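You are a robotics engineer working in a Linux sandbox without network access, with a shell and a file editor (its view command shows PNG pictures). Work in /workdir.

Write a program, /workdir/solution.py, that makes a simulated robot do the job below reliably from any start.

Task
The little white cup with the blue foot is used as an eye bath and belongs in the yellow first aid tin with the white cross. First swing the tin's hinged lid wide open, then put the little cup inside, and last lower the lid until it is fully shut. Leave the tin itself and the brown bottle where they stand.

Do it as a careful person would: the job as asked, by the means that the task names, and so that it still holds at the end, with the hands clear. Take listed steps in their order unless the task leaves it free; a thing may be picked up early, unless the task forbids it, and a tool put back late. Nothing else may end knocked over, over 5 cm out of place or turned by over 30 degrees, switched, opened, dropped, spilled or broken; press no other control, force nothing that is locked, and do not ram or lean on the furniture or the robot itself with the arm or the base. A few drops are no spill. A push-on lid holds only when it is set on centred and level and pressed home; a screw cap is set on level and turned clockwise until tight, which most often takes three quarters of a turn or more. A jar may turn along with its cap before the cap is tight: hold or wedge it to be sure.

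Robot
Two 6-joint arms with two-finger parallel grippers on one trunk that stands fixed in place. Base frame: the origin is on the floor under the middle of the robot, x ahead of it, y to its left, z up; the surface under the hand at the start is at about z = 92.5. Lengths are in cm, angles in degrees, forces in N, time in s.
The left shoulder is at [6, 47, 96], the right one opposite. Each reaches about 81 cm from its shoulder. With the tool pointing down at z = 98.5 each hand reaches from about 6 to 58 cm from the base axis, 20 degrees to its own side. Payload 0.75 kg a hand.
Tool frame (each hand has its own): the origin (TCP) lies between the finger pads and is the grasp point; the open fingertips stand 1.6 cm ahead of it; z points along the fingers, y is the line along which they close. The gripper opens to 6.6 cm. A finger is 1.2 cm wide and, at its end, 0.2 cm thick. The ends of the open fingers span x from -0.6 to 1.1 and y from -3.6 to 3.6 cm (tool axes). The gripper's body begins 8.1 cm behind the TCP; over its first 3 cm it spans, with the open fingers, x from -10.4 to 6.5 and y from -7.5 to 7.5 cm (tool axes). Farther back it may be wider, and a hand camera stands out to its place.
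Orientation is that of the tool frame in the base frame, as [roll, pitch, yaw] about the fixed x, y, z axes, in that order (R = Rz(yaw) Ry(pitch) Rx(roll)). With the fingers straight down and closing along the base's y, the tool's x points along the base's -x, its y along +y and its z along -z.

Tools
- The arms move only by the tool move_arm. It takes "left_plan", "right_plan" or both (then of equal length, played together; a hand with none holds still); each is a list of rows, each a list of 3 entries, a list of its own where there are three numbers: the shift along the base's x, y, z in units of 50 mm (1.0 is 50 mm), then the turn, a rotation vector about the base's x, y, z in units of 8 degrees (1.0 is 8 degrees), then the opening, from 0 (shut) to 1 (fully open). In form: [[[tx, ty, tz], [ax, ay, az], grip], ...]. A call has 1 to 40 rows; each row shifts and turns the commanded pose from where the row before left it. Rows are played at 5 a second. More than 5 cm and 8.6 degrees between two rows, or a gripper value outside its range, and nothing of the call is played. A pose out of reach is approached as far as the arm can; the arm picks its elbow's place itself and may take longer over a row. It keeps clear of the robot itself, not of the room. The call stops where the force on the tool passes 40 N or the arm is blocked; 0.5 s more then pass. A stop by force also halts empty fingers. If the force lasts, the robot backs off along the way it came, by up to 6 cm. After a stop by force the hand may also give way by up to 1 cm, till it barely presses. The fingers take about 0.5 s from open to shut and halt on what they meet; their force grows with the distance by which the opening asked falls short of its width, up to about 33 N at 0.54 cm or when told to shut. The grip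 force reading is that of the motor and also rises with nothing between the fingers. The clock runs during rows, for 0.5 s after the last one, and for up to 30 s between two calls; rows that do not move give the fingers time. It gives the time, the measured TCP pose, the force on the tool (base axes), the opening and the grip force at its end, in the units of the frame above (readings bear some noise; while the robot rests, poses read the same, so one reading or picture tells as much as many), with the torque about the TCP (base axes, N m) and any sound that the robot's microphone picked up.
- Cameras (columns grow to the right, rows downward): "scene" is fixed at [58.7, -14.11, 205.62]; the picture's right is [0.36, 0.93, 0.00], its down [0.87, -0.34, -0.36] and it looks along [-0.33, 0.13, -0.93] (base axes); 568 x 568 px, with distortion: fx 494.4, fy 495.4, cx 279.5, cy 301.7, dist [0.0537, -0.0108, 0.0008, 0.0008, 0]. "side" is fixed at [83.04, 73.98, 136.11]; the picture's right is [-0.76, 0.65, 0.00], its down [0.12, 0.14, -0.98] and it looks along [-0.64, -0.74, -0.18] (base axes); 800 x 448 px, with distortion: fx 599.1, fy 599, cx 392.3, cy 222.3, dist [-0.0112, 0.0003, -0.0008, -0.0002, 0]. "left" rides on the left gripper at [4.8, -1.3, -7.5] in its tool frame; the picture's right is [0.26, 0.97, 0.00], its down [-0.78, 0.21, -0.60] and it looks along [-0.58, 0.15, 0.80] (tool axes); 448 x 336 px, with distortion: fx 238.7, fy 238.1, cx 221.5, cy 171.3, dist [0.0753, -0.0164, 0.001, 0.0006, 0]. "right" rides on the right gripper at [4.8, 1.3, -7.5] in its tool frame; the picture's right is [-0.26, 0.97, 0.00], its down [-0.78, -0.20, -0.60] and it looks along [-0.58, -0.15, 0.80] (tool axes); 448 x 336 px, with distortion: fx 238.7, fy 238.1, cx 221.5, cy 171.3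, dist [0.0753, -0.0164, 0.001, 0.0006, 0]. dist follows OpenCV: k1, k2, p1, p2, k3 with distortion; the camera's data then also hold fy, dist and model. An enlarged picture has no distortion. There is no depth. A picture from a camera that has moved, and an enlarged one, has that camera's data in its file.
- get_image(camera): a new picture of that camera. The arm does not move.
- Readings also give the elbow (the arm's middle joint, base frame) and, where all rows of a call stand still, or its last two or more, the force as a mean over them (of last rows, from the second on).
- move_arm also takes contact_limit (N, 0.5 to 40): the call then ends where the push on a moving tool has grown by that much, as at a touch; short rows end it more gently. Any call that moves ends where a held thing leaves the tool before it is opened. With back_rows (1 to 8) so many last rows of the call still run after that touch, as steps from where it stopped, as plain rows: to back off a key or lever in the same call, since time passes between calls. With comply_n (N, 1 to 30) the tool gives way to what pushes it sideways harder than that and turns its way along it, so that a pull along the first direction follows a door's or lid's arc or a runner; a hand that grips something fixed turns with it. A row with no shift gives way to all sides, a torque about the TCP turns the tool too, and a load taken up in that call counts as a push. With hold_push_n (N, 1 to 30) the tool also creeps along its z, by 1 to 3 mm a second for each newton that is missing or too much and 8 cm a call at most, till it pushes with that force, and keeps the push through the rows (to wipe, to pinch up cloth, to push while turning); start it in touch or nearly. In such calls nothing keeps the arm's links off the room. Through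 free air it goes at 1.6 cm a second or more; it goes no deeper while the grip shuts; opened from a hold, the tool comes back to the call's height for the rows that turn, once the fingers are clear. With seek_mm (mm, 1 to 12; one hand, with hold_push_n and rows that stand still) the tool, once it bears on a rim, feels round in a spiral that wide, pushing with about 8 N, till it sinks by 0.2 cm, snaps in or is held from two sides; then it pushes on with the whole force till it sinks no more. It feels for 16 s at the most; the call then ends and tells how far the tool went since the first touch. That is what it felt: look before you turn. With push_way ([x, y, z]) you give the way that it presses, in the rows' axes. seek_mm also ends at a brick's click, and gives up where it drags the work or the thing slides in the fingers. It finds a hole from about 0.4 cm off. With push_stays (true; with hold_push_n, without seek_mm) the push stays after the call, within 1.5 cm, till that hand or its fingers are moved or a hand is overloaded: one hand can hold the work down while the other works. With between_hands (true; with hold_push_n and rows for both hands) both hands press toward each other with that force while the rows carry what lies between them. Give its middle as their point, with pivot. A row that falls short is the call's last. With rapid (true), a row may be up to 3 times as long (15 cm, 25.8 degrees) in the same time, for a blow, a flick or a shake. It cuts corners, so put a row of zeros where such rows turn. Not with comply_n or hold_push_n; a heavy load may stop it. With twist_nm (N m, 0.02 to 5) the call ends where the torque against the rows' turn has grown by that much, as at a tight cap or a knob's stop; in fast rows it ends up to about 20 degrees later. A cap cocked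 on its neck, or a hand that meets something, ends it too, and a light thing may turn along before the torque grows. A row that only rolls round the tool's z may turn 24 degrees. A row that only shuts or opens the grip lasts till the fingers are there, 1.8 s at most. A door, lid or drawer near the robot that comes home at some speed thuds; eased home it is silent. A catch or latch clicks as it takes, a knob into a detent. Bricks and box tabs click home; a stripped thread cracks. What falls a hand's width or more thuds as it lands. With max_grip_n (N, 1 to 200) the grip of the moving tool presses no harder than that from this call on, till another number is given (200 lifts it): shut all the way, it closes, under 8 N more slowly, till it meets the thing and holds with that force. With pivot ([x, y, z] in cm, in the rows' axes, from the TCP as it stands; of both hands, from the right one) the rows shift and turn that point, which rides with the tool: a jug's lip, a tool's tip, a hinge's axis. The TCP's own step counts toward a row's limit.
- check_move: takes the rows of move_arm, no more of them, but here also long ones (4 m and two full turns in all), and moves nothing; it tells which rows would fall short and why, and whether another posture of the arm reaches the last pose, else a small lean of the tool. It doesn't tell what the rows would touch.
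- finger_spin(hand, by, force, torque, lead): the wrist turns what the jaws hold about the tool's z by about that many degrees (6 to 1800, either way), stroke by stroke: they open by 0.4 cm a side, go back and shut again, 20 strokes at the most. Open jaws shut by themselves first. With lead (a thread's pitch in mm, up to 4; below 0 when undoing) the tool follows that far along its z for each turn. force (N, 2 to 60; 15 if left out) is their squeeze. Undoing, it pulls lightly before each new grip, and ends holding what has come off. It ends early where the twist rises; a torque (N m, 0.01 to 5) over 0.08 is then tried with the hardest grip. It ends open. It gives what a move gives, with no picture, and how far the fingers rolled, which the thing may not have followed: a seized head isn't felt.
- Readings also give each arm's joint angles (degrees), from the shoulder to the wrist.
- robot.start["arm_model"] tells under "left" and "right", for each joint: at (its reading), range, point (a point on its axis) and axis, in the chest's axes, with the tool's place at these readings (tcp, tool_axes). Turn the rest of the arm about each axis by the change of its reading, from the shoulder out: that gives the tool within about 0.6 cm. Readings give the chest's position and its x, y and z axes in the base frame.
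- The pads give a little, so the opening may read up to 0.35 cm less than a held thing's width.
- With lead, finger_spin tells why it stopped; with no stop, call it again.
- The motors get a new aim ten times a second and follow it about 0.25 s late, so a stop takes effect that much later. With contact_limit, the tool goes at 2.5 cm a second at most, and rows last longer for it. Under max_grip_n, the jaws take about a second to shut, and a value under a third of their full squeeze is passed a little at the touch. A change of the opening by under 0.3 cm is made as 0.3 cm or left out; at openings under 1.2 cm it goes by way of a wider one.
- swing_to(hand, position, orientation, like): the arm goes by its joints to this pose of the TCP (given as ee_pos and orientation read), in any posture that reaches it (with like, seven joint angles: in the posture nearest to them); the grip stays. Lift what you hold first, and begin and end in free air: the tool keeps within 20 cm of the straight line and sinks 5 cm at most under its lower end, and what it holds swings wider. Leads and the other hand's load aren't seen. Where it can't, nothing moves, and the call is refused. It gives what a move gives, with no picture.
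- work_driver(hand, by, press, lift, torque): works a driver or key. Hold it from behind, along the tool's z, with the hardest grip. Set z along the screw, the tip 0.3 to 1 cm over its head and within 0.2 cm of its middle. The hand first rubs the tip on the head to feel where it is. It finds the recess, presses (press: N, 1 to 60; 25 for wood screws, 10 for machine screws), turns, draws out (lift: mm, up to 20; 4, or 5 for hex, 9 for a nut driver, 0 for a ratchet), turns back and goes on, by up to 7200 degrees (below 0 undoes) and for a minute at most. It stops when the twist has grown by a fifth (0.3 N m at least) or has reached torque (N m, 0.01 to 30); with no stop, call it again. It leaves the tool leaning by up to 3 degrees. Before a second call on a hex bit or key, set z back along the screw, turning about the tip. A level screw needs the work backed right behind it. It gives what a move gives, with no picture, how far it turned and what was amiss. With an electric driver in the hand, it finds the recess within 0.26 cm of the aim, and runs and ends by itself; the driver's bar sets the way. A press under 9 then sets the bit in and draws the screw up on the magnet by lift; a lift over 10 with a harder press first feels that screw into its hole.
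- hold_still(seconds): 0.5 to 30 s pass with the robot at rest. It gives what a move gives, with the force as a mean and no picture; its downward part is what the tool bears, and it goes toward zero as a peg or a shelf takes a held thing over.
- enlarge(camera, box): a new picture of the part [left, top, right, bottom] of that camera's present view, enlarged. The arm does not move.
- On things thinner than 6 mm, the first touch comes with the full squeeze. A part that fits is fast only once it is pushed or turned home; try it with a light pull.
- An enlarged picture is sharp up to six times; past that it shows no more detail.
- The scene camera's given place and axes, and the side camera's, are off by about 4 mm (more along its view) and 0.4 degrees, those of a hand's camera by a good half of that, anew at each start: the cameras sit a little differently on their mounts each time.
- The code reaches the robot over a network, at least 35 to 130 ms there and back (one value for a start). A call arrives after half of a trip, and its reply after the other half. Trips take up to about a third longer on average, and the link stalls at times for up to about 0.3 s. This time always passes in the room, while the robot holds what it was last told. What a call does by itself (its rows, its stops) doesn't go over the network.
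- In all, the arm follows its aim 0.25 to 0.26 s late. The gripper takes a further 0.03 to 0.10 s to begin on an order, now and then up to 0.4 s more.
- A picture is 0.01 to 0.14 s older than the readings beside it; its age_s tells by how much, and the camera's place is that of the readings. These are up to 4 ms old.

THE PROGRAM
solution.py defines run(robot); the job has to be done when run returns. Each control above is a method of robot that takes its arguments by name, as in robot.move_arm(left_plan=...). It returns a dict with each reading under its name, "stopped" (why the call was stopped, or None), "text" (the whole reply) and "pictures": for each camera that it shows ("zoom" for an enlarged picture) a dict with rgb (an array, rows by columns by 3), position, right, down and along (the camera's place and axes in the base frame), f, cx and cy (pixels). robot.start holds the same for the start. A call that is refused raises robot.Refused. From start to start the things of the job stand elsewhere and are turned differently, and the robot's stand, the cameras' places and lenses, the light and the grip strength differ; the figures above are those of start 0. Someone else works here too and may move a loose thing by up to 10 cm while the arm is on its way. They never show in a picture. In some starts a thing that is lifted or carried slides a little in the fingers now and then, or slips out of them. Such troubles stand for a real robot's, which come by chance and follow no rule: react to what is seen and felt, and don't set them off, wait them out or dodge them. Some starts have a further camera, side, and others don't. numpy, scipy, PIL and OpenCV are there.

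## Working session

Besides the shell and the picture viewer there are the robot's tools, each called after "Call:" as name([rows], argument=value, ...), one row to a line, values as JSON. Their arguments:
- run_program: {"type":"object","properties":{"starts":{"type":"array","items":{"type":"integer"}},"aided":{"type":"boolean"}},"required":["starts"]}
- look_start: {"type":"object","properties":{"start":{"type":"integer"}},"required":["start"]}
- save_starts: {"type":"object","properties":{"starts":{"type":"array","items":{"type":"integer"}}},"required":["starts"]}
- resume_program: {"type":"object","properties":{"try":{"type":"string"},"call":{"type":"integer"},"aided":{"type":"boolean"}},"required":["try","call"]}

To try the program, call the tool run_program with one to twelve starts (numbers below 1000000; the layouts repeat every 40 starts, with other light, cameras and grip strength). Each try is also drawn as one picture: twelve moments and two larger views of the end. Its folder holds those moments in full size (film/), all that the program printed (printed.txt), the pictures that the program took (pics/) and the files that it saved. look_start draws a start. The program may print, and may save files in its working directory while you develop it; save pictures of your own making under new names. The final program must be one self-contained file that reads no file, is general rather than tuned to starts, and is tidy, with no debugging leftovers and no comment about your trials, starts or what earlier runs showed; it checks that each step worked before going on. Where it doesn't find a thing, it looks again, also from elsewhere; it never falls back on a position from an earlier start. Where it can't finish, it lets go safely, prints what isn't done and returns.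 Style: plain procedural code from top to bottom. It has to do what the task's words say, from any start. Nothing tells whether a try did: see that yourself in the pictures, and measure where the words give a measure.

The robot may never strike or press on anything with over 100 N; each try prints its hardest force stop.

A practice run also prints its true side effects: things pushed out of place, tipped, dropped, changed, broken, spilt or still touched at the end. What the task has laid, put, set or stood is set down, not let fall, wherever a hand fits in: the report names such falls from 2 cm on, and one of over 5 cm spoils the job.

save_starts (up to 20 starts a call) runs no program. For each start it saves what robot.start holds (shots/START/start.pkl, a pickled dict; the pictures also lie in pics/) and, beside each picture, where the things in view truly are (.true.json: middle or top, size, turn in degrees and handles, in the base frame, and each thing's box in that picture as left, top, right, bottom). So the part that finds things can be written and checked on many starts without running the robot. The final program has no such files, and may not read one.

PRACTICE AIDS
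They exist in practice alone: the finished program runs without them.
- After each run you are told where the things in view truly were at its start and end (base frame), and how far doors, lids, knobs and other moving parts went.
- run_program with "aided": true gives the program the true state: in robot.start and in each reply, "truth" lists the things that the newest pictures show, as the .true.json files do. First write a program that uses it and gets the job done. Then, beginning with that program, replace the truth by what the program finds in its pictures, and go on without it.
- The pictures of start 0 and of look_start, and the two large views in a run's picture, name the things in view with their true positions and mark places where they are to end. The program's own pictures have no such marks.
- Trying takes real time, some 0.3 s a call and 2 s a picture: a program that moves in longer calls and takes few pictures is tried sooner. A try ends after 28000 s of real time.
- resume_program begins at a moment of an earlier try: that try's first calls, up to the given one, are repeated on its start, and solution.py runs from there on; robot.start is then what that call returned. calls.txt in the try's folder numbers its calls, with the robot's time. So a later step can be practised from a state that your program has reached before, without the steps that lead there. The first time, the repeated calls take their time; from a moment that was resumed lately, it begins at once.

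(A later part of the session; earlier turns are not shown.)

```bash
cd /workdir; cat parts/e_plan.py parts/f_move.py
```

```text
# ---------------------------------------------------------------- choosing poses and paths

def cylinder_distance(points, aside, top):
    """Distance from an upright thing, given the distance beside it and the height of its top."""
    above = points[..., 2] - top
    return np.hypot(np.maximum(aside, 0), np.maximum(above, 0)) + np.minimum(np.maximum(aside, above), 0)


def clearance(room, balls, lid):
    """The least distance of balls from the counter and the things on it, and from its cluttered back."""
    centres = balls[..., :3]
    distances = [centres[..., 2] - COUNTER]
    if room["tin"] is not None:
        local = into_tin(room["tin"], centres)
        distances += [np.maximum(box_distance(local, BODY), -box_distance(local, HOLLOW)),
                      box_distance(swung(local, -np.asarray(lid)[..., None]), LID)]
    for name, radius, height in (("bottle", BOTTLE_RADIUS + 0.5, BOTTLE_HEIGHT), ("cup", CUP_RADIUS + 1, CUP_HEIGHT)):
        if room[name] is not None:
            distances.append(cylinder_distance(centres, length(centres[..., :2] - room[name][:2]) - radius, COUNTER + height))
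    aside = sample(room["clutter"], (centres[..., :2] - MAP_CORNER)[..., ::-1], 20.0)
    return ((np.min(distances, axis=0) - balls[..., 3]).min(axis=-1),
            (cylinder_distance(centres, aside, APPLIANCE_TOP) - balls[..., 3]).min(axis=-1))


def tightness(margin, wanted):
    """No cost for the wanted margin or more, and a steeply rising one for less."""
    return np.maximum(wanted / np.maximum(margin, 0.1) - 1, 0) + 20 * np.maximum(0.1 - margin, 0)


def pose_risks(room, hand, places, axes, lid, tips, tip_room):
    """For poses of the TCP, a cost for the nearness of the arm's limits and of things to the arm and its tips."""
    arm, arm_back = clearance(room, arm_balls(hand, places, axes), lid)
    tip, tip_back = clearance(room, placed(tips, places, axes), lid)
    return (tightness(joints_for(hand, places, axes)[1], 2.3) + tightness(arm, max(tip_room, 3.0))
            + tightness(tip, tip_room) + 0.5 * np.maximum(3.0 - np.minimum(arm_back, tip_back), 0))


def path_risks(room, hand, places, axes, lid, tips, tip_room):
    """The worst risk along each of many short paths; very high for those that the arm can't follow."""
    axes = np.broadcast_to(axes, places.shape + (3,))
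    joints, slack = joints_for(hand, places, axes)
    able = (slack.min(axis=1) > 0.1) & (np.abs(np.diff(joints, axis=1)).max(axis=(1, 2), initial=0) < 70)
    risks = 1000 - slack.min(axis=1)
    if able.any():
        risks[able] = pose_risks(room, hand, places[able], axes[able], lid, tips, tip_room).max(axis=1)
    return risks


def search(cost, bounds):
    """The least cost within bounds and the numbers that give it; cost takes many rows of numbers at once.

    The best of many random guesses are improved by random steps, and fewer of them are kept in each round.
    """
    random, (low, high), size = np.random.default_rng(0), np.transpose(bounds), len(bounds)
    best = random.uniform(low, high, (300 * size, size))
    costs = cost(best)
    for kept in np.geomspace(9 * size, 3, 4 * size).astype(int):
        order, shape = np.argsort(costs)[:kept], (36 * size // kept, kept, size)
        steps = random.normal(size=shape) * 10 ** random.uniform(-2.2, -0.5, shape) * (random.random(shape) < 0.6)
        tried = np.clip(best[order] + steps * (high - low), low, high)
        costs = np.vstack([costs[order], cost(tried.reshape(-1, size)).reshape(-1, kept)])
        best, costs = np.vstack([best[None, order], tried])[costs.argmin(axis=0), np.arange(kept)], costs.min(axis=0)
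    return costs.min(), best[costs.argmin()]


def cheapest(options, what):
    """The rest of the option with the least cost, which comes first in each."""
    cost, *rest = min(options, key=lambda option: option[0])
    DBG.append(cost)
    if cost > TOO_RISKY:
        raise Unfinished("no arm can safely reach " + what)
    return rest


def plan_travel(room, hand, start, goal, tips):
    """Poses from one set of joint angles to another, raised on the way as far as the things in between need."""
    paths = []
    for early, shoulder, elbow, level in grid((0, 0.15, 0.33), (0, -5, -10, -17, -26), (-10, 0, 10, 20), (0, 1)):
        detour = np.array([0, shoulder, elbow, 0, -level * (shoulder + elbow), 0])
        first, second = (np.clip(start + share * (goal - start) + detour, JOINT_LOW + 4, JOINT_HIGH - 4)
                         for share in (early, 1 - early))
        paths.append(np.vstack([between(start, first, 8), between(first, second, 24), between(second, goal, 8)]))
    places, axes = tool_pose(hand, np.array(paths))
    risks = pose_risks(room, hand, places, axes, room["lid"], tips, FREE_ROOM + 1)
    best = np.argmin(risks.max(axis=1) + 3 * risks.mean(axis=1) + 0.02 * length(np.diff(places, axis=1)).sum(axis=1))
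    if risks[best].max() > max(TOO_RISKY, risks[best, 0] + 1, risks[best, -1] + 1):
        raise Unfinished(f"there is no free way for the {hand} arm")
    return list(zip(places[best], axes[best]))


def view_costs(camera, places, axes, points):
    """The share of the points that a hand camera would miss from each pose."""
    if points is None:
        return 0.0
    mount, along = camera
    toward = (points - places[:, None]) @ axes - mount
    aside = np.degrees(np.arccos(np.clip(toward @ along / length(toward), -1, 1)))
    return np.mean(np.clip((aside - 30) / 15, 0, 1) + aside / 300, axis=-1)


def plan_staging(room, hand, camera, place, axes, tips, points):
    """A place in free air with a view of the points, joined by a clear straight way to a pose close to the work."""
    def cost(offsets):
        way = place + offsets[:, None] * np.linspace(0.1, 1.0, 7)[:, None]
        return (2 * pose_risks(room, hand, way, axes, room["lid"], tips, 1.5).mean(axis=1)
                + 2 * pose_risks(room, hand, way[:, -1], axes, room["lid"], tips, FREE_ROOM)
                + 3 * view_costs(camera, way[:, -1], axes, points) + 0.08 * length(offsets))
    return place + search(cost, [(-16, 16), (-16, 16), (-5, 16)])[1]


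def plan_look(room, cameras, point, directions, distance):
    """A hand and its pose for a look at a point from about one of these directions."""
    directions = np.array(directions) / length(directions)[:, None]
    axes = aim(*grid(np.arange(-120, 121, 15), np.arange(0, 91, 15), np.arange(-180, 180, 45)).T)
    options = []
    for hand, (mount, along) in cameras.items():
        places = point - axes @ (mount + distance * along)
        costs = (path_risks(room, hand, places[:, None], axes[:, None], room["lid"], finger_balls(FULL_GAP), FREE_ROOM + 1)
                 + 10 * (1 + (axes @ along @ directions.T).min(axis=1)))
        options.append((costs.min(), hand, places[costs.argmin()], axes[costs.argmin()]))
    return cheapest(options, "a place to look from")


def lifting_path(room, side, numbers):
    """Places, axes and lid angles that take the lower fingertip up the wall, under the lip, round the hinge and away.

    The numbers are the place along the lip and the hand's slant to the wall, its pitch and its lean.
    """
    tin, lid, wall = room["tin"], room["lid"], BODY[1, 0] - room["depth"]
    across, slant, pitch, lean = np.moveaxis(numbers, -1, 0)[..., None]
    axes = aim(tin[2] + 180 + slant, pitch, lean - 90 * side)
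    toward_wall = -np.sign(axes[..., 0] @ turn("z", tin[2])[:, :1])
    tip = [FINGER[0, 1:3].mean(), side * FULL_GAP / 2, FINGER[0, 0]] + toward_wall * [np.ptp(FINGER[0, 1:3]) / 2, 0, 0]
    climb = swung([[wall + 2.0, 0, 12.0], [wall + 1.5, 0, 10.5], [wall + 0.7, 0, 11.5], [wall, 0, 13.2]], lid)
    angles = lid + (WIDE_OPEN - lid) * np.r_[0.0, 0.07, 0.14, np.linspace(0.25, 1, 9)]
    radii = np.interp(angles, (0, 14, 34), (wall - HINGE[0], wall - HINGE[0] - 0.2, 9.7))
    arc = swung(HINGE + radii[:, None] * [1, 0, 0], angles)
    points = np.vstack([climb, arc, arc[-1] + [2.5, 0.0, 0.0]]) + across[..., None] * [0, 1, 0]
    back = np.r_[3.0, 1.0, np.zeros(len(climb) + len(arc) - 2), 3.0]
    places = from_tin(tin, points) - apply(axes, tip) - back[:, None] * axes[..., 2]
    return places, np.broadcast_to(axes, places.shape + (3,)), np.r_[[lid] * len(climb), angles, WIDE_OPEN]


def plan_opening(room, cameras):
    """The hand and its path for lifting the lid."""
    options, some = [], [0, 1, 3, 6, 8, 10, 12, 14, -2, -1]
    for hand, side in itertools.product(HANDS, (1, -1)):
        def cost(numbers):
            places, axes, lids = lifting_path(room, side, numbers)
            across, slant, pitch, lean = numbers.T
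            camera_out = into_tin(room["tin"], places[:, 3] + axes[:, 3] @ cameras[hand][0])[:, 0] - BODY[1, 0]
            return (path_risks(room, hand, places[:, some], axes[:, some], lids[some], finger_balls(FULL_GAP, side), 0.7)
                    + (slant / 70) ** 4 + ((pitch - 8) / 18) ** 2 + (lean / 30) ** 2 + (across / 11) ** 6
                    + 0.5 * np.maximum(6 - camera_out, 0))
        least, numbers = search(cost, [(-11.2, 11.2), (-100, 100), (-5, 35), (-25, 25)])
        options.append((least, hand, *lifting_path(room, side, numbers)))
        DBG.append((hand, side, least, numbers))
    return cheapest(options, "the lip of the lid")


def shutting_path(room, numbers, steps):
    """Places, axes and lid angles that bring the shut fingers behind the lid, lower it and rise again.

    The numbers are the place along the lid, the hand's heading, pitch and roll, and its pitch at the end.
    """
    across, heading, pitch, roll, last_pitch = np.moveaxis(numbers, -1, 0)[..., None]
    done = np.r_[0.0, 0.0, np.linspace(0, 1, steps), 1.0]
    lids = room["lid"] * (1 - done)
    axes = aim(heading, pitch + done * (last_pitch - pitch), roll)
    points = np.tile([HINGE[0] + 9.0, 0.0, LID[1, 2] + 0.3], (len(done), 1))
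    points[[0, 1, -1]] += [[1.5, 0.0, 2.0], [0.0, 0.0, 1.6], [0.0, 0.0, 2.0]]
    back = np.r_[4.0, np.zeros(steps + 1), 2.0]
    tips = from_tin(room["tin"], swung(points + across[..., None] * [0, 1, 0], lids))
    return tips - axes @ [FINGER[0, 1:3].mean(), 0.0, FINGER[0, 0]] - back[:, None] * axes[..., 2], axes, lids


def plan_shutting(room):
    """The hand and its path for lowering the lid."""
    options = []
    for hand in HANDS:
        def cost(numbers):
            across, _, pitch, roll, last_pitch = numbers.T
            return (path_risks(room, hand, *shutting_path(room, numbers, 5), finger_balls(0.0, 1, -1), 0.8)
                    + 0.5 * (across / 10) ** 4 + 0.3 * (roll / 180) ** 2 + 0.5 * (1 - last_pitch / 90) ** 2
                    + 0.5 * ((last_pitch - pitch) / 45) ** 2)
        least, numbers = search(cost, [(-10, 10), (-135, 135), (0, 90), (-190, 190), (30, 90)])
        options.append((least, hand, *shutting_path(room, numbers, 13)))
        DBG.append((hand, least, numbers))
    return cheapest(options, "the back of the lid")


def picking_path(cup, grips, spins):
    """Places and axes that come to a cup and rise with it, for grips (poses of the TCP in the cup's frame)."""
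    foot, frame = cup_frame(cup)
    frames = frame @ turn("z", spins)
    grasp, axes = foot + apply(frames, grips[0]), frames @ grips[1]
    return np.stack([grasp - 7.5 * axes[..., 2], grasp - 3.5 * axes[..., 2], grasp, grasp + 5 * UP], axis=-2), axes


def picking_costs(room, hand, cup, grips):
    """For each grip the least cost of picking the cup up, and the turn about the cup's axis that gives it."""
    spins = np.arange(0, 360, 10)
    places, axes = picking_path(cup, [part[:, None] for part in grips], spins)
    risks = path_risks(dict(room, cup=None), hand, places.reshape(-1, 4, 3), axes.reshape(-1, 1, 3, 3), room["lid"],
                       finger_balls(FULL_GAP), 1.2).reshape(-1, len(spins))
    return risks.min(axis=1) + 1.5 * (1 + grips[1][:, 2, 2]), spins[risks.argmin(axis=1)]


def lowering_path(seat, numbers):
    """The cup's foot and axes on its way down to a seat (the same two at rest there).

    The numbers are its turn about its axis, its nod and lean, its offset from the seat, and the nod and offset
    that it has on top of these at the start.
    """
    spin, nod, lean, x, y, z, first_nod, first_x, first_y = np.moveaxis(numbers, -1, 0)[..., None]
    ahead = np.linspace(1, 0, 5)
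    frames = seat[1][..., None, :, :] @ turn("z", spin) @ turn("y", nod + ahead * first_nod) @ turn("x", lean)
    rise = z + FOOT_RADIUS * np.radians(np.hypot(nod, lean)) + ahead * 8.5
    return seat[0][..., None, :] + np.stack([x + ahead * first_x, y + ahead * first_y, rise], axis=-1), frames


def hand_path(feet, frames, grip):
    return feet + apply(frames, grip[0][..., None, :]), frames @ grip[1][..., None, :, :]


def plan_lowering(room, hand, grips, grip_costs, seats):
    """The least cost of setting the cup on one of the seats (foot, axes, cost), with the grip, seat and path."""
    room = dict(room, cup=None)
    feet, frames, seat_costs = (np.array(part) for part in zip(*seats))

    def cost(numbers):
        grip, seat = numbers[:, :2].astype(int).T
        _, nod, lean, x, y, z, first_nod, first_x, first_y = numbers[:, 2:].T
        path = lowering_path((feet[seat], frames[seat]), numbers[:, 2:])
        return (path_risks(room, hand, *hand_path(*path, [part[grip] for part in grips]), room["lid"], finger_balls(LOOSE_GAP), 1.3)
                + tightness(clearance(room, placed(CUP_BALLS, *path), room["lid"])[0].min(axis=1), 1.8)
                + grip_costs[grip] + seat_costs[seat] + (nod / 10) ** 2 + (lean / 5) ** 2 + (x * x + y * y) / 0.4
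                + (z / 0.8) ** 2 + (first_nod / 25) ** 2 + (first_x ** 2 + first_y ** 2) / 15)

    least, numbers = search(cost, [(0, len(grip_costs) - 0.01), (0, len(seats) - 0.01), (-270, 270), (-16, 16), (-9, 9),
                                   (-0.7, 0.7), (-0.7, 0.7), (0, 1.3), (-25, 25), (-4, 4), (-4, 4)])
    grip, seat = numbers[:2].astype(int)
    DBG.append((hand, least, numbers))
    return least, grip, seats[seat], lowering_path((feet[seat], frames[seat]), numbers[2:])


def tin_seats(room):
    """The floor of the tin is taken by bandage rolls, so the cup is stood on one of them."""
    return [(top, np.eye(3), 0.0) for top in from_tin(room["tin"], ROLL_TOPS)]


def counter_seats(room, hand, onward_hand, onward_grip):
    """Free spots from which the cup can be taken on; a lying cup may first be turned with its mouth to the arm."""
    seats = []
    for spot in room["free spots"]:
        cost = picking_costs(room, onward_hand, np.r_[spot, 0, 0], onward_grip)[0][0]
        seats.append((*cup_frame(np.r_[spot, 0, 0]), cost))
        if room["cup"][3]:
            heading = np.degrees(np.arctan2(*(SHOULDER[hand][:2] - spot)[::-1]))
            seats.append((*cup_frame(np.r_[spot, heading, LYING]), cost + 2 * RELAY_COST))
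    return sorted(seats, key=lambda seat: seat[2])


def plan_carrying(room):
    """The hand, its grip and turn for picking the cup up, and the seats to take it to.

    Where no hand does well both at the cup and in the tin, the cup is first taken to a better spot on the counter.
    """
    picks = {hand: picking_costs(room, hand, room["cup"], GRIPS) for hand in HANDS}
    options = [(*plan_lowering(room, hand, GRIPS, picks[hand][0], tin_seats(room))[:2], hand, tin_seats(room)) for hand in HANDS]
    direct = min(option[0] for option in options)
    if direct > RELAY_COST and len(room["free spots"]):
        onward, grip, last = min((*plan_lowering(room, hand, GRIPS, 1.5 * (1 + GRIPS[1][:, 2, 2]), tin_seats(room))[:2], hand)
                                 for hand in HANDS)
        for hand in HANDS if direct > onward + RELAY_COST else ():
            seats = counter_seats(room, hand, last, [part[[grip]] for part in GRIPS])
            cost, first_grip, seat, _ = plan_lowering(room, hand, GRIPS, picks[hand][0], seats)
            options.append((cost + onward + RELAY_COST, first_grip, hand, [seat]))
    grip, hand, seats = cheapest(options, "the cup and the tin")
    return hand, [part[grip] for part in GRIPS], picks[hand][1][grip], seats


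# ---------------------------------------------------------------- moving

def command(rig, hand, poses, rest=0):
    """Lead the tool through poses, counted from where it is read, so that each call also takes up the arm's sag."""
    place, axes = pose_of(rig["reading"], hand)
    grip, rows = rig["gaps"][hand] / FULL_GAP, []
    for next_place, next_axes in poses:
        shift, spin = next_place - place, turn_between(axes, next_axes)
        count = int(max(length(shift) / 3.5, length(spin) / 7.5)) + 1
        rows += [[(shift / count / 5).tolist(), (spin / count / 8).tolist(), grip]] * count
        place, axes = next_place, next_axes
    rows += [[[0.0] * 3, [0.0] * 3, grip]] * rest
    for first in range(0, len(rows), 40):
        rig["reading"] = rig["robot"].move_arm(**{hand + "_plan": rows[first:first + 40]})
        if rig["grips"][hand] is not None and rig["reading"][hand + "_gripper_width"] < LEAST_HELD:
            rig["grips"][hand] = None
            raise Unfinished("the cup slipped out of the fingers")
        if rig["reading"]["stopped"]:
            raise Unfinished(f"the {hand} arm was stopped ({rig['reading']['stopped']})")


def set_gap(rig, hand, gap):
    rig["gaps"][hand], rig["grips"][hand] = gap, None
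    command(rig, hand, [], rest=4)
    return rig["reading"][hand + "_gripper_width"]


def off_by(rig, hand, place, axes):
    """How far the tool is read from a pose, with five degrees counted as a centimetre."""
    now_place, now_axes = pose_of(rig["reading"], hand)
    return np.hypot(length(place - now_place), length(turn_between(now_axes, axes)) / 5)


def settle(rig, hand, place, axes, tolerance):
    """Go to a pose and correct toward the tolerance, without building up a hard push on what may be in the way."""
    pushed = 0.0
    for _ in range(5):
        command(rig, hand, [(place, axes)])
        off = off_by(rig, hand, place, axes)
        pushed += off
        if off < tolerance or pushed > 4.0:
            break
    if off > 2.5:
        raise Unfinished(f"the {hand} arm doesn't get where it should")


def true_pose(rig, hand):
    """The hand's pose after allowing for its error: a turn about its wrist, and a shift."""
    (place, axes), error = pose_of(rig["reading"], hand), rig["errors"][hand]
    true_axes = turn_by(error[:3]) @ axes
    return place - error[3:] + WRIST_TO_TCP * (true_axes - axes)[:, 2], true_axes


def reading_for(rig, hand, place, axes):
    """The reading at which the hand truly has this pose; at full stretch it is leaned a little toward the shoulder."""
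    error = rig["errors"][hand]
    read_axes = turn_by(-error[:3]) @ axes
    place = place + error[3:] + WRIST_TO_TCP * (read_axes - axes)[:, 2]
    for _ in range(12):
        wrist = place - WRIST_TO_TCP * read_axes[:, 2] - SHOULDER[hand]
        if length(wrist) > LONGEST_REACH - 0.3:
            about = np.cross(read_axes[:, 2], wrist)
            read_axes = turn_by(0.5 * about / length(about)) @ read_axes
    return place, read_axes


def creep(rig, hand, places, axes, step, tolerance):
    """Go through true poses in short straight steps, catching up at each of them."""
    place, now_axes = true_pose(rig, hand)
    for next_place, next_axes in zip(places, np.broadcast_to(axes, (len(places), 3, 3))):
        shift, spin = next_place - place, turn_between(now_axes, next_axes)
        count = int(max(length(shift), length(spin) / 5) / step) + 1
        for share in np.arange(1, count + 1) / count:
            settle(rig, hand, *reading_for(rig, hand, place + share * shift, turn_by(share * spin) @ now_axes), tolerance)
        place, now_axes = next_place, next_axes


def touch_down(rig, hand):
    """Lower the hand in small steps until it has borne on something for five of them, then ease the push."""
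    heights = []
    while len(heights) < 6 or (heights[-6] - heights[-1] > 0.3 and len(heights) < 24):
        place, axes = pose_of(rig["reading"], hand)
        command(rig, hand, [(place - 0.25 * UP, axes)])
        heights.append(pose_of(rig["reading"], hand)[0][2])
    DBG.append(("heights", np.array(heights)))
    place, axes = pose_of(rig["reading"], hand)
    command(rig, hand, [(place + 0.8 * UP, axes)])


def cup_in_hand(grip):
    """The cup's foot and axes in the tool frame, for a grip (the TCP's pose in the cup's frame)."""
    return -grip[0] @ grip[1], grip[1].T


def tips_of(rig, hand):
    """Balls that cover a hand's fingers and what they hold."""
    fingers, grip = finger_balls(rig["reading"][hand + "_gripper_width"]), rig["grips"][hand]
    if grip is None:
        return fingers
    return np.vstack([fingers, placed(np.vstack([CUP_BALLS, [0.0, 0.0, 1.0, FOOT_RADIUS]]), *cup_in_hand(grip))])


def travel(rig, room, hand, place, axes):
    """Go to a pose in free air on a way that keeps clear of everything."""
    rig["errors"][hand] = np.zeros(6)
    for _ in range(3):
        start, goal = (joints_for(hand, *pose)[0] for pose in (pose_of(rig["reading"], hand), (place, axes)))
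        poses = plan_travel(room, hand, start, goal, tips_of(rig, hand))
        way = np.cumsum([0] + [length(b[0] - a[0]) / 2 + length(turn_between(a[1], b[1])) / 5 for a, b in zip(poses, poses[1:])])
        command(rig, hand, [poses[k] for k in np.flatnonzero(np.diff(way // 1)) + 1] + [(place, axes)], rest=1)
        if off_by(rig, hand, place, axes) < 4:
            return settle(rig, hand, place, axes, 0.7)
    raise Unfinished(f"the {hand} arm doesn't get where it should")


def park(rig, room, hands=HANDS):
    """Take hands back to where they began, out of the cameras' way, and open them if they are empty."""
    for hand in hands:
        place, axes = pose_of(rig["robot"].start, hand)
        if off_by(rig, hand, place, axes) > 3:
            travel(rig, room, hand, place, axes)
        if rig["grips"][hand] is None and rig["gaps"][hand] < FULL_GAP:
            set_gap(rig, hand, FULL_GAP)


def go(rig, room, hand, place, axes):
    """Bring one hand to a pose in free air, with the other one out of its way."""
    park(rig, room, [other for other in HANDS if other != hand])
    travel(rig, room, hand, place, axes)


def come_near(rig, room, hand, place, axes, points):
    """Bring a hand to free air near a pose at the work, with these points in its camera's view."""
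    go(rig, room, hand, plan_staging(room, hand, rig["cameras"][hand], place, axes, tips_of(rig, hand), points), axes)
    rig["at work"] = hand


def withdraw(rig, room):
    """Draw the hand that is at the work straight back into free air."""
    hand = rig["at work"]
    if hand is not None:
        place, axes = true_pose(rig, hand)
        creep(rig, hand, [plan_staging(room, hand, rig["cameras"][hand], place, axes, tips_of(rig, hand), None)], axes, 2.5, 1.2)
        rig["at work"] = None
```

```bash
cd /workdir; cat parts/g_look.py parts/h_job.py; cat dev_tail.py
```

```text
# ---------------------------------------------------------------- looking

def camera_mount(start, hand):
    """A hand camera's place and line of sight in the tool frame."""
    place, axes = pose_of(start, hand)
    picture = start["pictures"][hand]
    return (picture["position"] - place) @ axes, picture["along"] @ axes


def in_tool_frame(view, place, axes):
    return dict(view, place=(view["place"] - place) @ axes, axes=view["axes"] @ axes)


def mount_error(start, hand):
    """How far off (tool frame) a hand camera sees its own open fingertips."""
    view = in_tool_frame(make_view(start["pictures"][hand]), *pose_of(start, hand))
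    hidden = np.maximum(view["hidden"], silhouette(view, [finger_shape(side, FULL_GAP, (-1.8, -4.5, -7.0)) for side in (1, -1)], 6))
    offset, share, _, _ = fit_outlines(
        view, lambda n: [([finger_shape(side, FULL_GAP, (1.6, -2.3)) + n for side in (1, -1)], -view["light"], hidden)],
        np.zeros(3), [0.3] * 3, (16, 12, 8, 5, 3, 3))
    return offset if share > 0.5 else np.zeros(3)


def sight_grip(rig, hand, view):
    """Find how the cup sits in the fingers by now, and mark what it hides."""
    own = in_tool_frame(view, *pose_of(rig["reading"], hand))
    place, axes = rig["grips"][hand]

    def grip_of(numbers):
        spin = turn("y", numbers[0]) @ turn("x", numbers[1])
        return spin @ (place - BOWL_HEIGHT * UP) + BOWL_HEIGHT * UP + numbers[2:], spin @ axes

    def model(numbers):
        return [(cup_parts(*cup_in_hand(grip_of(numbers))), own["pale"], own["hidden"])]

    fits = [fit_outlines(own, model, [nod, 0, 0, 0, 0], [8, 3, 0.6, 0.15, 0.6], (24, 16, 10, 6, 3, 3)) for nod in (0, -20, 20)]
    numbers, share, count, _ = max(fits, key=lambda fit: fit[2])
    SHOW(own, model, numbers, share, count, _, "grip")
    if share > 0.5:
        rig["grips"][hand] = grip_of(numbers)
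    view["hidden"] = np.maximum(view["hidden"], silhouette(own, cup_parts(*cup_in_hand(rig["grips"][hand])), 6))


def look(rig, camera):
    """A camera's view, with what the robot hides in it."""
    view = make_view(rig["robot"].get_image(camera=camera)["pictures"][camera])
    if camera in HANDS:
        view["place"] -= pose_of(rig["reading"], camera)[1] @ rig["mount errors"][camera]
        view["doubt"] = 4.0
    hide_robot(view, rig["reading"], camera)
    if rig["grips"].get(camera) is not None:
        sight_grip(rig, camera, view)
    return view


def look_closer(rig, view, parts):
    """An enlarged view of these parts from the scene camera, or its whole view if they are out of it."""
    spots = pixels(view, np.vstack(parts))[0]
    size = np.array(view["light"].shape[::-1])
    low, high = np.clip([spots.min(axis=0) - 40, spots.max(axis=0) + 40], 0, size).astype(int).tolist()
    if min(high[0] - low[0], high[1] - low[1]) < 40:
        return view
    view = make_view(rig["robot"].enlarge(camera="scene", box=low + high)["pictures"]["zoom"])
    hide_robot(view, rig["reading"])
    return view


def look_from(rig, room, point, directions, distance):
    """Bring a hand camera to look at a point from about one of these directions; gives the hand."""
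    hand, place, axes = plan_look(room, rig["cameras"], point, directions, distance)
    go(rig, room, hand, place, axes)
    return hand


def wrist_of(rig, hand):
    place, axes = pose_of(rig["reading"], hand)
    return place - WRIST_TO_TCP * axes[:, 2]


def put_right(rig, hand, view):
    """A hand camera's view from where that camera truly is."""
    error, wrist = rig["errors"][hand], wrist_of(rig, hand)
    spin = turn_by(error[:3])
    return dict(view, place=wrist + spin @ (view["place"] - wrist) - error[3:], axes=view["axes"] @ spin.T)


def sight_tin(rig, room, hand, view, lids=None):
    """Fit the tin in a hand camera's view to learn the hand's error against it, and the lid's angle from these guesses.

    With no error known yet, the fit is begun from several turns of the hand. Tells whether the tin was seen.
    """
    tin, wrist = room["tin"], wrist_of(rig, hand)
    camera = into_tin(tin, view["place"])

    def model(numbers):
        parts = as_read(tin_parts(tin, numbers[6]), numbers, wrist)
        hidden = view["hidden"]
        if room["bottle"] is not None and length(room["bottle"] - view["place"][:2]) < length(camera[:2]) + 5:
            hidden = np.maximum(hidden, silhouette(view, as_read(bottle_parts(room["bottle"]), numbers, wrist), 8))
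        layers = [(parts, view["yellow"], hidden)]
        if room["front known"] and camera[0] > BODY[1, 0] + 2:
            layers.append((as_read([from_tin(tin, bar) for bar in CROSS_SHAPE], numbers, wrist), -view["yellow"], hidden))
        if room["lid"] > OPEN_ENOUGH and not room["cup inside"]:
            beyond = 1 - silhouette(view, as_read([from_tin(tin, MOUTH_SHAPE)], numbers, wrist))
            layers.append((as_read([from_tin(tin, roll) for roll in ROLL_SHAPE], numbers, wrist), view["pale"],
                           np.max([hidden, beyond, silhouette(view, parts[1:2])], axis=0)))
        return layers

    if rig["errors"][hand].any():
        guesses, doubt, spans = [rig["errors"][hand]], [1, 1, 1, 0.4, 0.4, 0.4], (20, 12, 8, 5, 3, 3)
    else:
        guesses = np.c_[np.vstack([np.zeros(3), 4.5 * np.eye(3), -4.5 * np.eye(3)]), np.zeros((7, 3))]
        doubt, spans = [3.5, 3.5, 3.5, 1.2, 1.2, 1.0], (40, 28, 18, 12, 8, 5, 3, 3)
    lid_doubt = 5.0 if lids else 1.5 if room["lid"] else 0.01
    fits = [fit_outlines(view, model, np.r_[guess, lid], doubt + [lid_doubt], spans) for guess in guesses for lid in lids or [room["lid"]]]
    numbers, share, count, _ = max(fits, key=lambda fit: fit[1] * fit[2])
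    SHOW(view, model, numbers, share, count, _, "tin")
    if share < 0.45 or count < 25:
        return False
    rig["errors"][hand] = numbers[:6]
    if lids:
        room["lid"] = float(numbers[6]) if numbers[6] > SHUT_ENOUGH else 0.0
    return True


def check_tin(rig, room, hand, lids=None):
    """Take a hand camera's view, which has to show the tin; gives that view put right."""
    view = look(rig, hand)
    if not sight_tin(rig, room, hand, view, lids):
        raise Unfinished("the hand camera doesn't show the tin where it was seen")
    return put_right(rig, hand, view)


def check_cup(rig, room, hand):
    """Fit the cup in a hand camera's view to learn the hand's error against it. The cup has to be where it was seen."""
    view, cup, wrist = look(rig, hand), room["cup"], wrist_of(rig, hand)
    guess, doubt, before = rig["errors"][hand], [2, 2, 2, 0.6, 0.6, 0.6], true_pose(rig, hand)[0]
    first = not guess.any()
    if first:
        seen = find_cup(view, spots_near(cup, 5.0))
        if seen is None:
            room["not the cup"].append(cup)
            raise Unfinished("the cup isn't where it was seen")
        guess, doubt = np.r_[np.zeros(3), seen[:2] - cup[:2], 0.0], [4, 4, 4, 1.5, 1.5, 1.5]

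    def model(numbers):
        return [(as_read(cup_parts(*cup_frame(cup)), numbers, wrist), view["pale"], view["hidden"])]

    error, share, count, _ = fit_outlines(view, model, guess, doubt, (24, 16, 10, 6, 3, 3))
    SHOW(view, model, error, share, count, _, "cup")
    if share < 0.55 or count < 20:
        raise Unfinished("the cup isn't as it was seen")
    earlier, rig["errors"][hand] = rig["errors"][hand], error
    if not first and length(true_pose(rig, hand)[0] - before) > 1.2:
        rig["errors"][hand] = earlier
        raise Unfinished("the cup has moved")


def lookouts(rig, room, scene):
    """The scene camera's view, then views of one part of the counter after another from a hand camera high above it."""
    yield scene
    for x, y in ((46, -25), (46, 25), (50, 0), (50, -45), (50, 45)):
        hand = look_from(rig, room, np.array([x, y, COUNTER]), [[-0.3, 0, 1]], 42)
        view = look(rig, hand)
        yield put_right(rig, hand, view) if room["tin"] is not None and sight_tin(rig, room, hand, view) else view


def look_for(rig, room, scene, finder):
    """What a finder makes of the first view in which it finds anything, or None."""
    return next((found for found in map(finder, lookouts(rig, room, scene)) if found is not None), None)


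def survey_tin(rig, room, scene):
    """Find the tin; where it was seen before, it keeps its front."""
    known = room["tin"] is not None
    yaws = room["tin"][2] + np.array([-25, 0, 25]) if known else np.arange(0, 180, 30)
    lids = (0, 25, 50, 75, WIDE_OPEN) if room["lid touched"] else (0,)
    found = look_for(rig, room, scene, lambda view: find_tin(view, yaws, lids))
    if found is None:
        raise Unfinished("the tin is nowhere to be seen")
    room["tin"] = found[:3]
    return found[3]


def survey_front(rig, room, scene):
    """The lid's lip is over the cross: find which long side has it, by a hand camera if need be."""
    tin = room["tin"]
    side = cross_side(look_closer(rig, scene, tin_parts(tin, 0)), tin, room["bottle"])
    for slant in (0, 35, -35):
        if not side:
            outward = turn("z", tin[2] + slant)[:, 0]
            hand = look_from(rig, room, from_tin(tin, [0, 0, 9]), [outward + 0.8 * UP, 0.8 * UP - outward], 32)
            side = cross_side(check_tin(rig, room, hand), tin, room["bottle"])
    if not side:
        raise Unfinished("the cross on the tin is nowhere to be seen")
    room["tin"], room["front known"] = tin + [0, 0, 90 - 90 * side], True


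def survey_lid(rig, room, seen):
    """Settle the lid's angle. Seen from above, only a wide open lid is sure; else a hand camera looks from lower down."""
    if min(seen, room["lid"]) > OPEN_ENOUGH:
        room["lid"] = seen
    else:
        directions = turn("z", room["tin"][2] + np.arange(-90, 91, 15))[..., 0] + 0.3 * UP
        hand = look_from(rig, room, from_tin(room["tin"], [0, 0, 13]), directions, 30)
        check_tin(rig, room, hand, sorted({0.0, 12.0, seen, room["lid"]}))


def survey_cup(rig, room, scene):
    """Find the cup on the counter or, once it has been carried, in the open tin."""
    tin, spots = room["tin"], counter_spots(0.6)
    spots = spots[box_distance(into_tin(tin, spots + UP), BODY) > 1.5]
    for place in room["not the cup"]:
        spots = spots[length(spots[:, :2] - place[:2]) > 1.5]
    room["cup"] = find_cup(scene, spots)
    if room["cup"] is not None:
        closer = find_cup(look_closer(rig, scene, cup_parts(*cup_frame(room["cup"]))), spots_near(room["cup"], 2.0))
        room["cup"] = room["cup"] if closer is None else closer
    if room["cup carried"]:
        room["cup inside"] = shows_cup_inside(look_closer(rig, scene, tin_parts(tin, room["lid"])), tin, room["lid"])
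        if not room["cup inside"] and room["cup"] is None:
            hand = look_from(rig, room, from_tin(tin, ROLL_TOPS[1]), [UP + 0.2 * turn("z", tin[2])[:, 0]], 32)
            room["cup inside"] = shows_cup_inside(check_tin(rig, room, hand), tin, room["lid"])
    if room["cup inside"]:
        room["cup"] = None
    elif room["cup"] is None:
        room["cup"] = look_for(rig, room, scene, lambda view: find_cup(view, spots))
        if room["cup"] is None:
            room["not the cup"] = []
            raise Unfinished("the cup is nowhere to be seen")


def survey(rig, room):
    """With both hands out of the way, see where everything is and how far the job has got."""
    park(rig, room)
    scene = look(rig, "scene")
    lid = survey_tin(rig, room, scene)
    bottle = find_bottle(scene) if room["front known"] else look_for(rig, room, scene, find_bottle)
    room["bottle"] = room["bottle"] if bottle is None else bottle
    things = tin_parts(room["tin"], lid) + ([] if room["bottle"] is None else bottle_parts(room["bottle"]))
    cup = find_cup(scene, counter_spots(0.6))
    room["clutter"], room["free spots"] = counter_maps(scene, things + ([] if cup is None else cup_parts(*cup_frame(cup))))
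    if not room["front known"]:
        survey_front(rig, room, scene)
    if room["lid touched"]:
        survey_lid(rig, room, lid)
    if not room["cup inside"] and holder(rig) is None:
        survey_cup(rig, room, scene)


def holder(rig):
    return next((hand for hand in HANDS if rig["grips"][hand] is not None), None)


# ---------------------------------------------------------------- the job

def tin_corners(room):
    return from_tin(room["tin"], np.vstack([grid(*BODY.T), swung(grid(*LID.T), room["lid"])[4:]]))


def open_lid(rig, room):
    """Hook the lower fingertip under the lid's lip and take it round the hinge."""
    hand, places, axes, lids = plan_opening(room, rig["cameras"])
    come_near(rig, room, hand, places[0], axes[0], tin_corners(room))
    check_tin(rig, room, hand)
    creep(rig, hand, places[:2], axes[:2], 2.5, 0.6)
    check_tin(rig, room, hand)
    creep(rig, hand, places[2:3], axes[2:3], 0.5, 0.25)
    check_tin(rig, room, hand)
    room["lid touched"] = True
    creep(rig, hand, places[3:7], axes[3:7], 0.5, 0.2)
    room["lid"] = lids[6]
    check_tin(rig, room, hand, [lids[0], lids[6]])
    if room["lid"] < lids[6] - 8:
        room["depth"] = min(room["depth"] + 0.25, 0.75)
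        raise Unfinished("the fingertip missed the lid's lip")
    for place, tool_axes, room["lid"] in zip(places[7:], axes[7:], lids[7:]):
        creep(rig, hand, [place], tool_axes, 1.2, 0.5)
    withdraw(rig, room)


def pick_cup(rig, room):
    """Take the cup by its bowl and lift it; gives the hand and the seats that it is meant for."""
    hand, grip, spin, seats = plan_carrying(room)
    places, axes = picking_path(room["cup"], grip, spin)
    come_near(rig, room, hand, places[0], axes, np.vstack(cup_parts(*cup_frame(room["cup"])))[::12])
    check_cup(rig, room, hand)
    creep(rig, hand, places[:2], axes, 2.0, 0.4)
    check_cup(rig, room, hand)
    creep(rig, hand, places[2:3], axes, 1.0, 0.25)
    check_cup(rig, room, hand)
    creep(rig, hand, places[2:3], axes, 1.0, 0.25)
    if set_gap(rig, hand, 0.0) < LEAST_HELD:
        set_gap(rig, hand, FULL_GAP)
        raise Unfinished("the fingers missed the cup")
    rig["grips"][hand], room["cup"], room["cup carried"] = grip, None, True
    creep(rig, hand, places[3:], axes, 2.5, 1.0)
    look(rig, hand)
    withdraw(rig, room)
    return hand, seats


def lowering_poses(rig, hand, path, planned_grip):
    """The hand's poses for the cup's path, as the cup sits in the fingers by now."""
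    grip = rig["grips"][hand]
    if length(grip[0] - planned_grip[0]) > 1.0 or length(turn_between(grip[1], planned_grip[1])) > 10:
        raise Unfinished("the cup has shifted in the fingers")
    return hand_path(*path, grip)


def set_cup_down(rig, room, hand, seats):
    """Lower the cup onto the best of the seats, let go and leave the way the hand came."""
    grip = rig["grips"][hand]
    cost, _, seat, path = plan_lowering(room, hand, [part[None] for part in grip], np.zeros(1), seats)
    if cost > TOO_RISKY:
        raise Unfinished("the cup can't be set down safely")
    in_tin = seat[0][2] > COUNTER + 5
    places, axes = hand_path(*path, grip)
    come_near(rig, room, hand, places[0], axes[0], tin_corners(room))
    if in_tin:
        check_tin(rig, room, hand)
    else:
        sight_tin(rig, room, hand, look(rig, hand))
    for k in (0, 2):
        places, axes = lowering_poses(rig, hand, path, grip)
        creep(rig, hand, places[max(k - 1, 0):k + 1], axes[max(k - 1, 0):k + 1], 1.5, 0.45)
        sight_tin(rig, room, hand, look(rig, hand))
    places, axes = lowering_poses(rig, hand, path, grip)
    if in_tin:
        creep(rig, hand, places[3:], axes[3:], 0.8, 0.25)
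    else:
        creep(rig, hand, places[3:4], axes[3:4], 1.5, 0.45)
        touch_down(rig, hand)
        room["cup"] = np.r_[seat[0][:2], 0, 0]
    set_gap(rig, hand, LOOSE_GAP if in_tin else FULL_GAP)
    creep(rig, hand, places[3:0:-1], axes[3:0:-1], 1.0, 0.5)
    withdraw(rig, room)


def carry_cup(rig, room):
    hand = holder(rig)
    if hand is None:
        set_cup_down(rig, room, *pick_cup(rig, room))
    else:
        set_cup_down(rig, room, hand, tin_seats(room) + [(*cup_frame(np.r_[spot, 0, 0]), 12.0) for spot in room["free spots"]])


def shut_lid(rig, room):
    """Push the lid round its hinge with the shut fingers, ease it home and press it lightly."""
    hand, places, axes, lids = plan_shutting(room)
    come_near(rig, room, hand, places[0], axes[0], tin_corners(room))
    check_tin(rig, room, hand)
    set_gap(rig, hand, 0.0)
    creep(rig, hand, places[:1], axes[:1], 2.5, 0.6)
    sight_tin(rig, room, hand, look(rig, hand))
    for place, tool_axes, room["lid"] in zip(places[1:-1], axes[1:-1], lids[1:-1]):
        creep(rig, hand, [place], tool_axes, 1.5 if room["lid"] > 12 else 0.35, 0.5)
    touch_down(rig, hand)
    creep(rig, hand, places[-1:], axes[-1:], 2.5, 1.0)
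    withdraw(rig, room)


def steps_left(rig, room):
    """The steps that are still to do, in their order."""
    steps = [(open_lid, "opening the lid"), (carry_cup, "putting the cup into the tin"), (shut_lid, "shutting the lid")]
    if room["cup inside"]:
        return steps[2:] if room["lid"] > SHUT_ENOUGH else []
    return steps[1:] if room["lid"] > OPEN_ENOUGH or holder(rig) else steps


def attempt(action, rig, room):
    """Run an action, and tell whether it got through."""
    try:
        action(rig, room)
    except (Unfinished, rig["robot"].Refused) as trouble:
        print("Trouble:", trouble)
        return False
    return True


def let_go(rig, room):
    """Stand a cup that is still in the hand on the counter."""
    if holder(rig) and len(room["free spots"]):
        set_cup_down(rig, room, holder(rig), [(*cup_frame(np.r_[spot, 0, 0]), 0.0) for spot in room["free spots"]])


def run(robot):
    start = robot.start
    rig = {"robot": robot, "reading": start, "at work": None,
           "gaps": dict.fromkeys(HANDS, FULL_GAP), "grips": dict.fromkeys(HANDS), "errors": dict.fromkeys(HANDS, np.zeros(6)),
           "cameras": {hand: camera_mount(start, hand) for hand in HANDS},
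           "mount errors": {hand: mount_error(start, hand) for hand in HANDS}}
    room = {"tin": None, "front known": False, "lid": 0.0, "lid touched": False, "depth": 0.0, "bottle": None,
            "cup": None, "cup carried": False, "cup inside": False, "not the cup": [],
            "clutter": BACK_OF_COUNTER - MAP_CORNER[0] - np.indices(MAP_SIZE, np.float32)[0], "free spots": []}
    steps = steps_left(rig, room)
    for _ in range(MOST_ROUNDS):
        if attempt(survey, rig, room):
            steps = steps_left(rig, room)
            if not steps:
                break
            attempt(steps[0][0], rig, room)
        attempt(withdraw, rig, room)
    for action in (let_go, withdraw, park):
        attempt(action, rig, room)
    print("Not done: " + ", ".join(name for _, name in steps) if steps else "The cup is in the tin and the lid is shut.")


# ======================= development logging (not in the final program)
import functools, pickle, traceback, time as _time
np.set_printoptions(suppress=True, precision=2, linewidth=200)
class _Dbg(list):
    def append(self, x):
        list.append(self, x)
        if isinstance(x, tuple) and x[0] in ("inside", "heights"): print("   ", *x)
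DBG = _Dbg()
LOG = {"n": 0, "truth": {}, "moves": [], "fits": [], "calls": 0, "last": None}
_make_view = make_view
def make_view(picture):
    view = _make_view(picture); view["pic"] = picture
    return view
def SHOW(view, model, numbers, share, count, cov, name):
    pic = view["pic"]; rgb = pic["rgb"]
    if pic.get("dist") is not None:
        rgb = cv2.undistort(rgb, np.array([[pic["f"], 0, pic["cx"]], [0, pic["fy"], pic["cy"]], [0, 0, 1]]), np.array(pic["dist"]))
    im = np.ascontiguousarray(rgb[:, :, ::-1]); per = []
    for parts, m, h in model(numbers):
        a, b, t, n = outline(view, parts); c = pixels(view, np.vstack(parts))[0]; sp = c[a] * (1 - t) + c[b] * t
        o, pk, vis = edge_offsets(m, h, sp, n, 4)
        per.append(f"{np.sum(vis & (abs(o) < 1.5) & (pk > .095))}/{vis.sum()}")
        for p, oo, k, v in zip(sp, o, pk, vis):
            if np.abs(p).max() < 2000:
                col = (128, 128, 128) if not v else (0, 255, 0) if abs(oo) < 1.5 and k > .095 else (255, 0, 255)
                cv2.circle(im, tuple((p * 8).astype(int).tolist()), 8, col, -1, cv2.LINE_AA, 3)
    LOG["n"] += 1
    cv2.imwrite(f"fit{LOG['n']:02d}_{name}.png", im)
    print(f"  FIT {LOG['n']} {name} {np.asarray(numbers)} share {share:.2f} {' '.join(per)} sd {np.sqrt(np.diag(cov)).round(1)} #{LOG['calls']}")
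class _Robot:
    def __init__(self, robot): self.r = robot; self.start = robot.start; self.Refused = robot.Refused; LOG["last"] = {k: v for k, v in robot.start.items() if k not in ("pictures", "truth")}
    def __getattr__(self, name):
        def call(**kw):
            LOG["calls"] += 1
            out = getattr(self.r, name)(**kw)
            for t in out.get("truth") or []:
                key = t["name"]
                if "lid" in key: val, tol = (t["now"],), [20 if 16 < t["now"] < 85 else 1.5]
                elif key == "egg cup": val, tol = (*t["centre"], t.get("tilt") or 0), [1.5, 1.5, 1.5, 8]
                elif key in ("first aid tin", "medicine bottle"): val, tol = (*t["centre"], t.get("tilt") or 0, t["yaw"] if "tin" in key else 0), [.25, .25, .15, .9, 1.5]
                else: continue
                old = LOG["truth"].get(key)
                if old is None or (np.abs(np.subtract(old, val)) > (tol if name == "move_arm" and "creep" in _STACK else 0.05)).any():
                    print("    TRUE", key, val, f"#{LOG['calls']}"); LOG["truth"][key] = val
            if name == "move_arm":
                LOG["last"] = {k: v for k, v in out.items() if k not in ("pictures", "truth")}
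                LOG["moves"].append((kw, dict(LOG["last"], truth=out.get("truth"), call=LOG["calls"])))
                extra = [l for l in out["text"].split("\n") if l and not l.startswith(("time", "left_", "right_", "chest", "left joints allow", "right joints allow", "stops so far"))]
                if extra or out["stopped"]: print("    NOTE", out["time"], out["stopped"], " / ".join(extra)[:300], f"#{LOG['calls']}")
                LOG["time"] = out.get("time")
            if name in ("get_image", "enlarge"):
                LOG["fits"].append(dict({k: v for k, v in out.items() if k != "text"}, reading=LOG["last"], call=LOG["calls"]))
            return out
        return call
_STACK = []
def _trace(name):
    f = globals()[name]
    def g(*a, **k):
        n0 = len(LOG["moves"]); d0 = len(DBG); t0 = _time.process_time(); _STACK.append(name)
        try: out = f(*a, **k)
        except Unfinished as e:
            print(f"{name} RAISED {e} t={LOG.get('time')} #{LOG['calls']}", DBG[d0:] if name.startswith("plan") else ""); raise
        finally: _STACK.pop()
        txt = ""
        if name in ("plan_opening", "plan_shutting"): txt = f"cost {DBG[-1]:.1f} {min(DBG[d0:-1], key=lambda d: d[-2])}"
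        if name == "plan_look": txt = f"cost {DBG[-1]:.1f} {out[0]} {out[1]} {_hpr(out[2])}"
        if name == "plan_carrying": txt = f"cost {DBG[-1]:.1f} {out[0]} grip {_hpr(out[1][1])} spin {out[2]} seats {len(out[3])} {out[3][0][0]}"
        if name == "plan_lowering":
            if "plan_carrying" in _STACK: return out
            txt = f"cost {out[0]:.1f} {DBG[-1]} foot {out[3][0][-1]}"
        if name == "plan_staging": txt = f"offset {out - a[3]} room {clearance(a[0], np.vstack([placed(a[5], out, a[4]), arm_balls(a[1], out, a[4])]), a[0]['lid'])[0]:.1f}"
        if name == "creep":
            ax = np.broadcast_to(a[3], (len(a[2]), 3, 3))[-1]; off = off_by(a[0], a[1], *reading_for(a[0], a[1], a[2][-1], ax))
            txt = f"off {off:.2f} at {a[2][-1]} {_hpr(ax)}"
            if len(a[2]) == 1 and a[4] < 1.6 and a[5] == 0.5 and off < 0.5: return out
        if name == "travel": txt = f"{a[2]} off {off_by(a[0], a[2], a[3], a[4]):.2f} at {a[3]} {_hpr(a[4])}"
        if name == "set_gap": txt = f"{out}"
        if name == "survey": r = a[1]; txt = f"tin {r['tin']} lid {r['lid']:.1f} cup {r['cup']} inside {r['cup inside']} bottle {r['bottle']} spots {len(r['free spots'])}"
        print(f"{'' if name in _TOP else ' '}{name} t={LOG.get('time')} #{LOG['calls']} +{len(LOG['moves']) - n0} cpu {_time.process_time() - t0:.0f} {txt}")
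        return out
    globals()[name] = g
def _hpr(A):
    z = A[:, 2]; h = np.degrees(np.arctan2(z[1], z[0])); p = np.degrees(np.arcsin(np.clip(-z[2], -1, 1)))
    M = aim(h, p, 0).T @ A
    return f"hpr({h:.0f},{p:.0f},{np.degrees(np.arctan2(M[1, 0], M[0, 0])):.0f})"
_TOP = "survey open_lid pick_cup set_cup_down shut_lid".split()
for _n in list(globals()):
    if _n in _TOP + "creep travel set_gap".split() or _n.startswith("plan_") and _n != "plan_travel": _trace(_n)
_run = run
def run(robot):
    try: _run(_Robot(robot))
    except Exception: print(traceback.format_exc()[-1200:])
    pickle.dump({k: LOG[k] for k in ("moves", "fits")}, open("log.pkl", "wb"))
```

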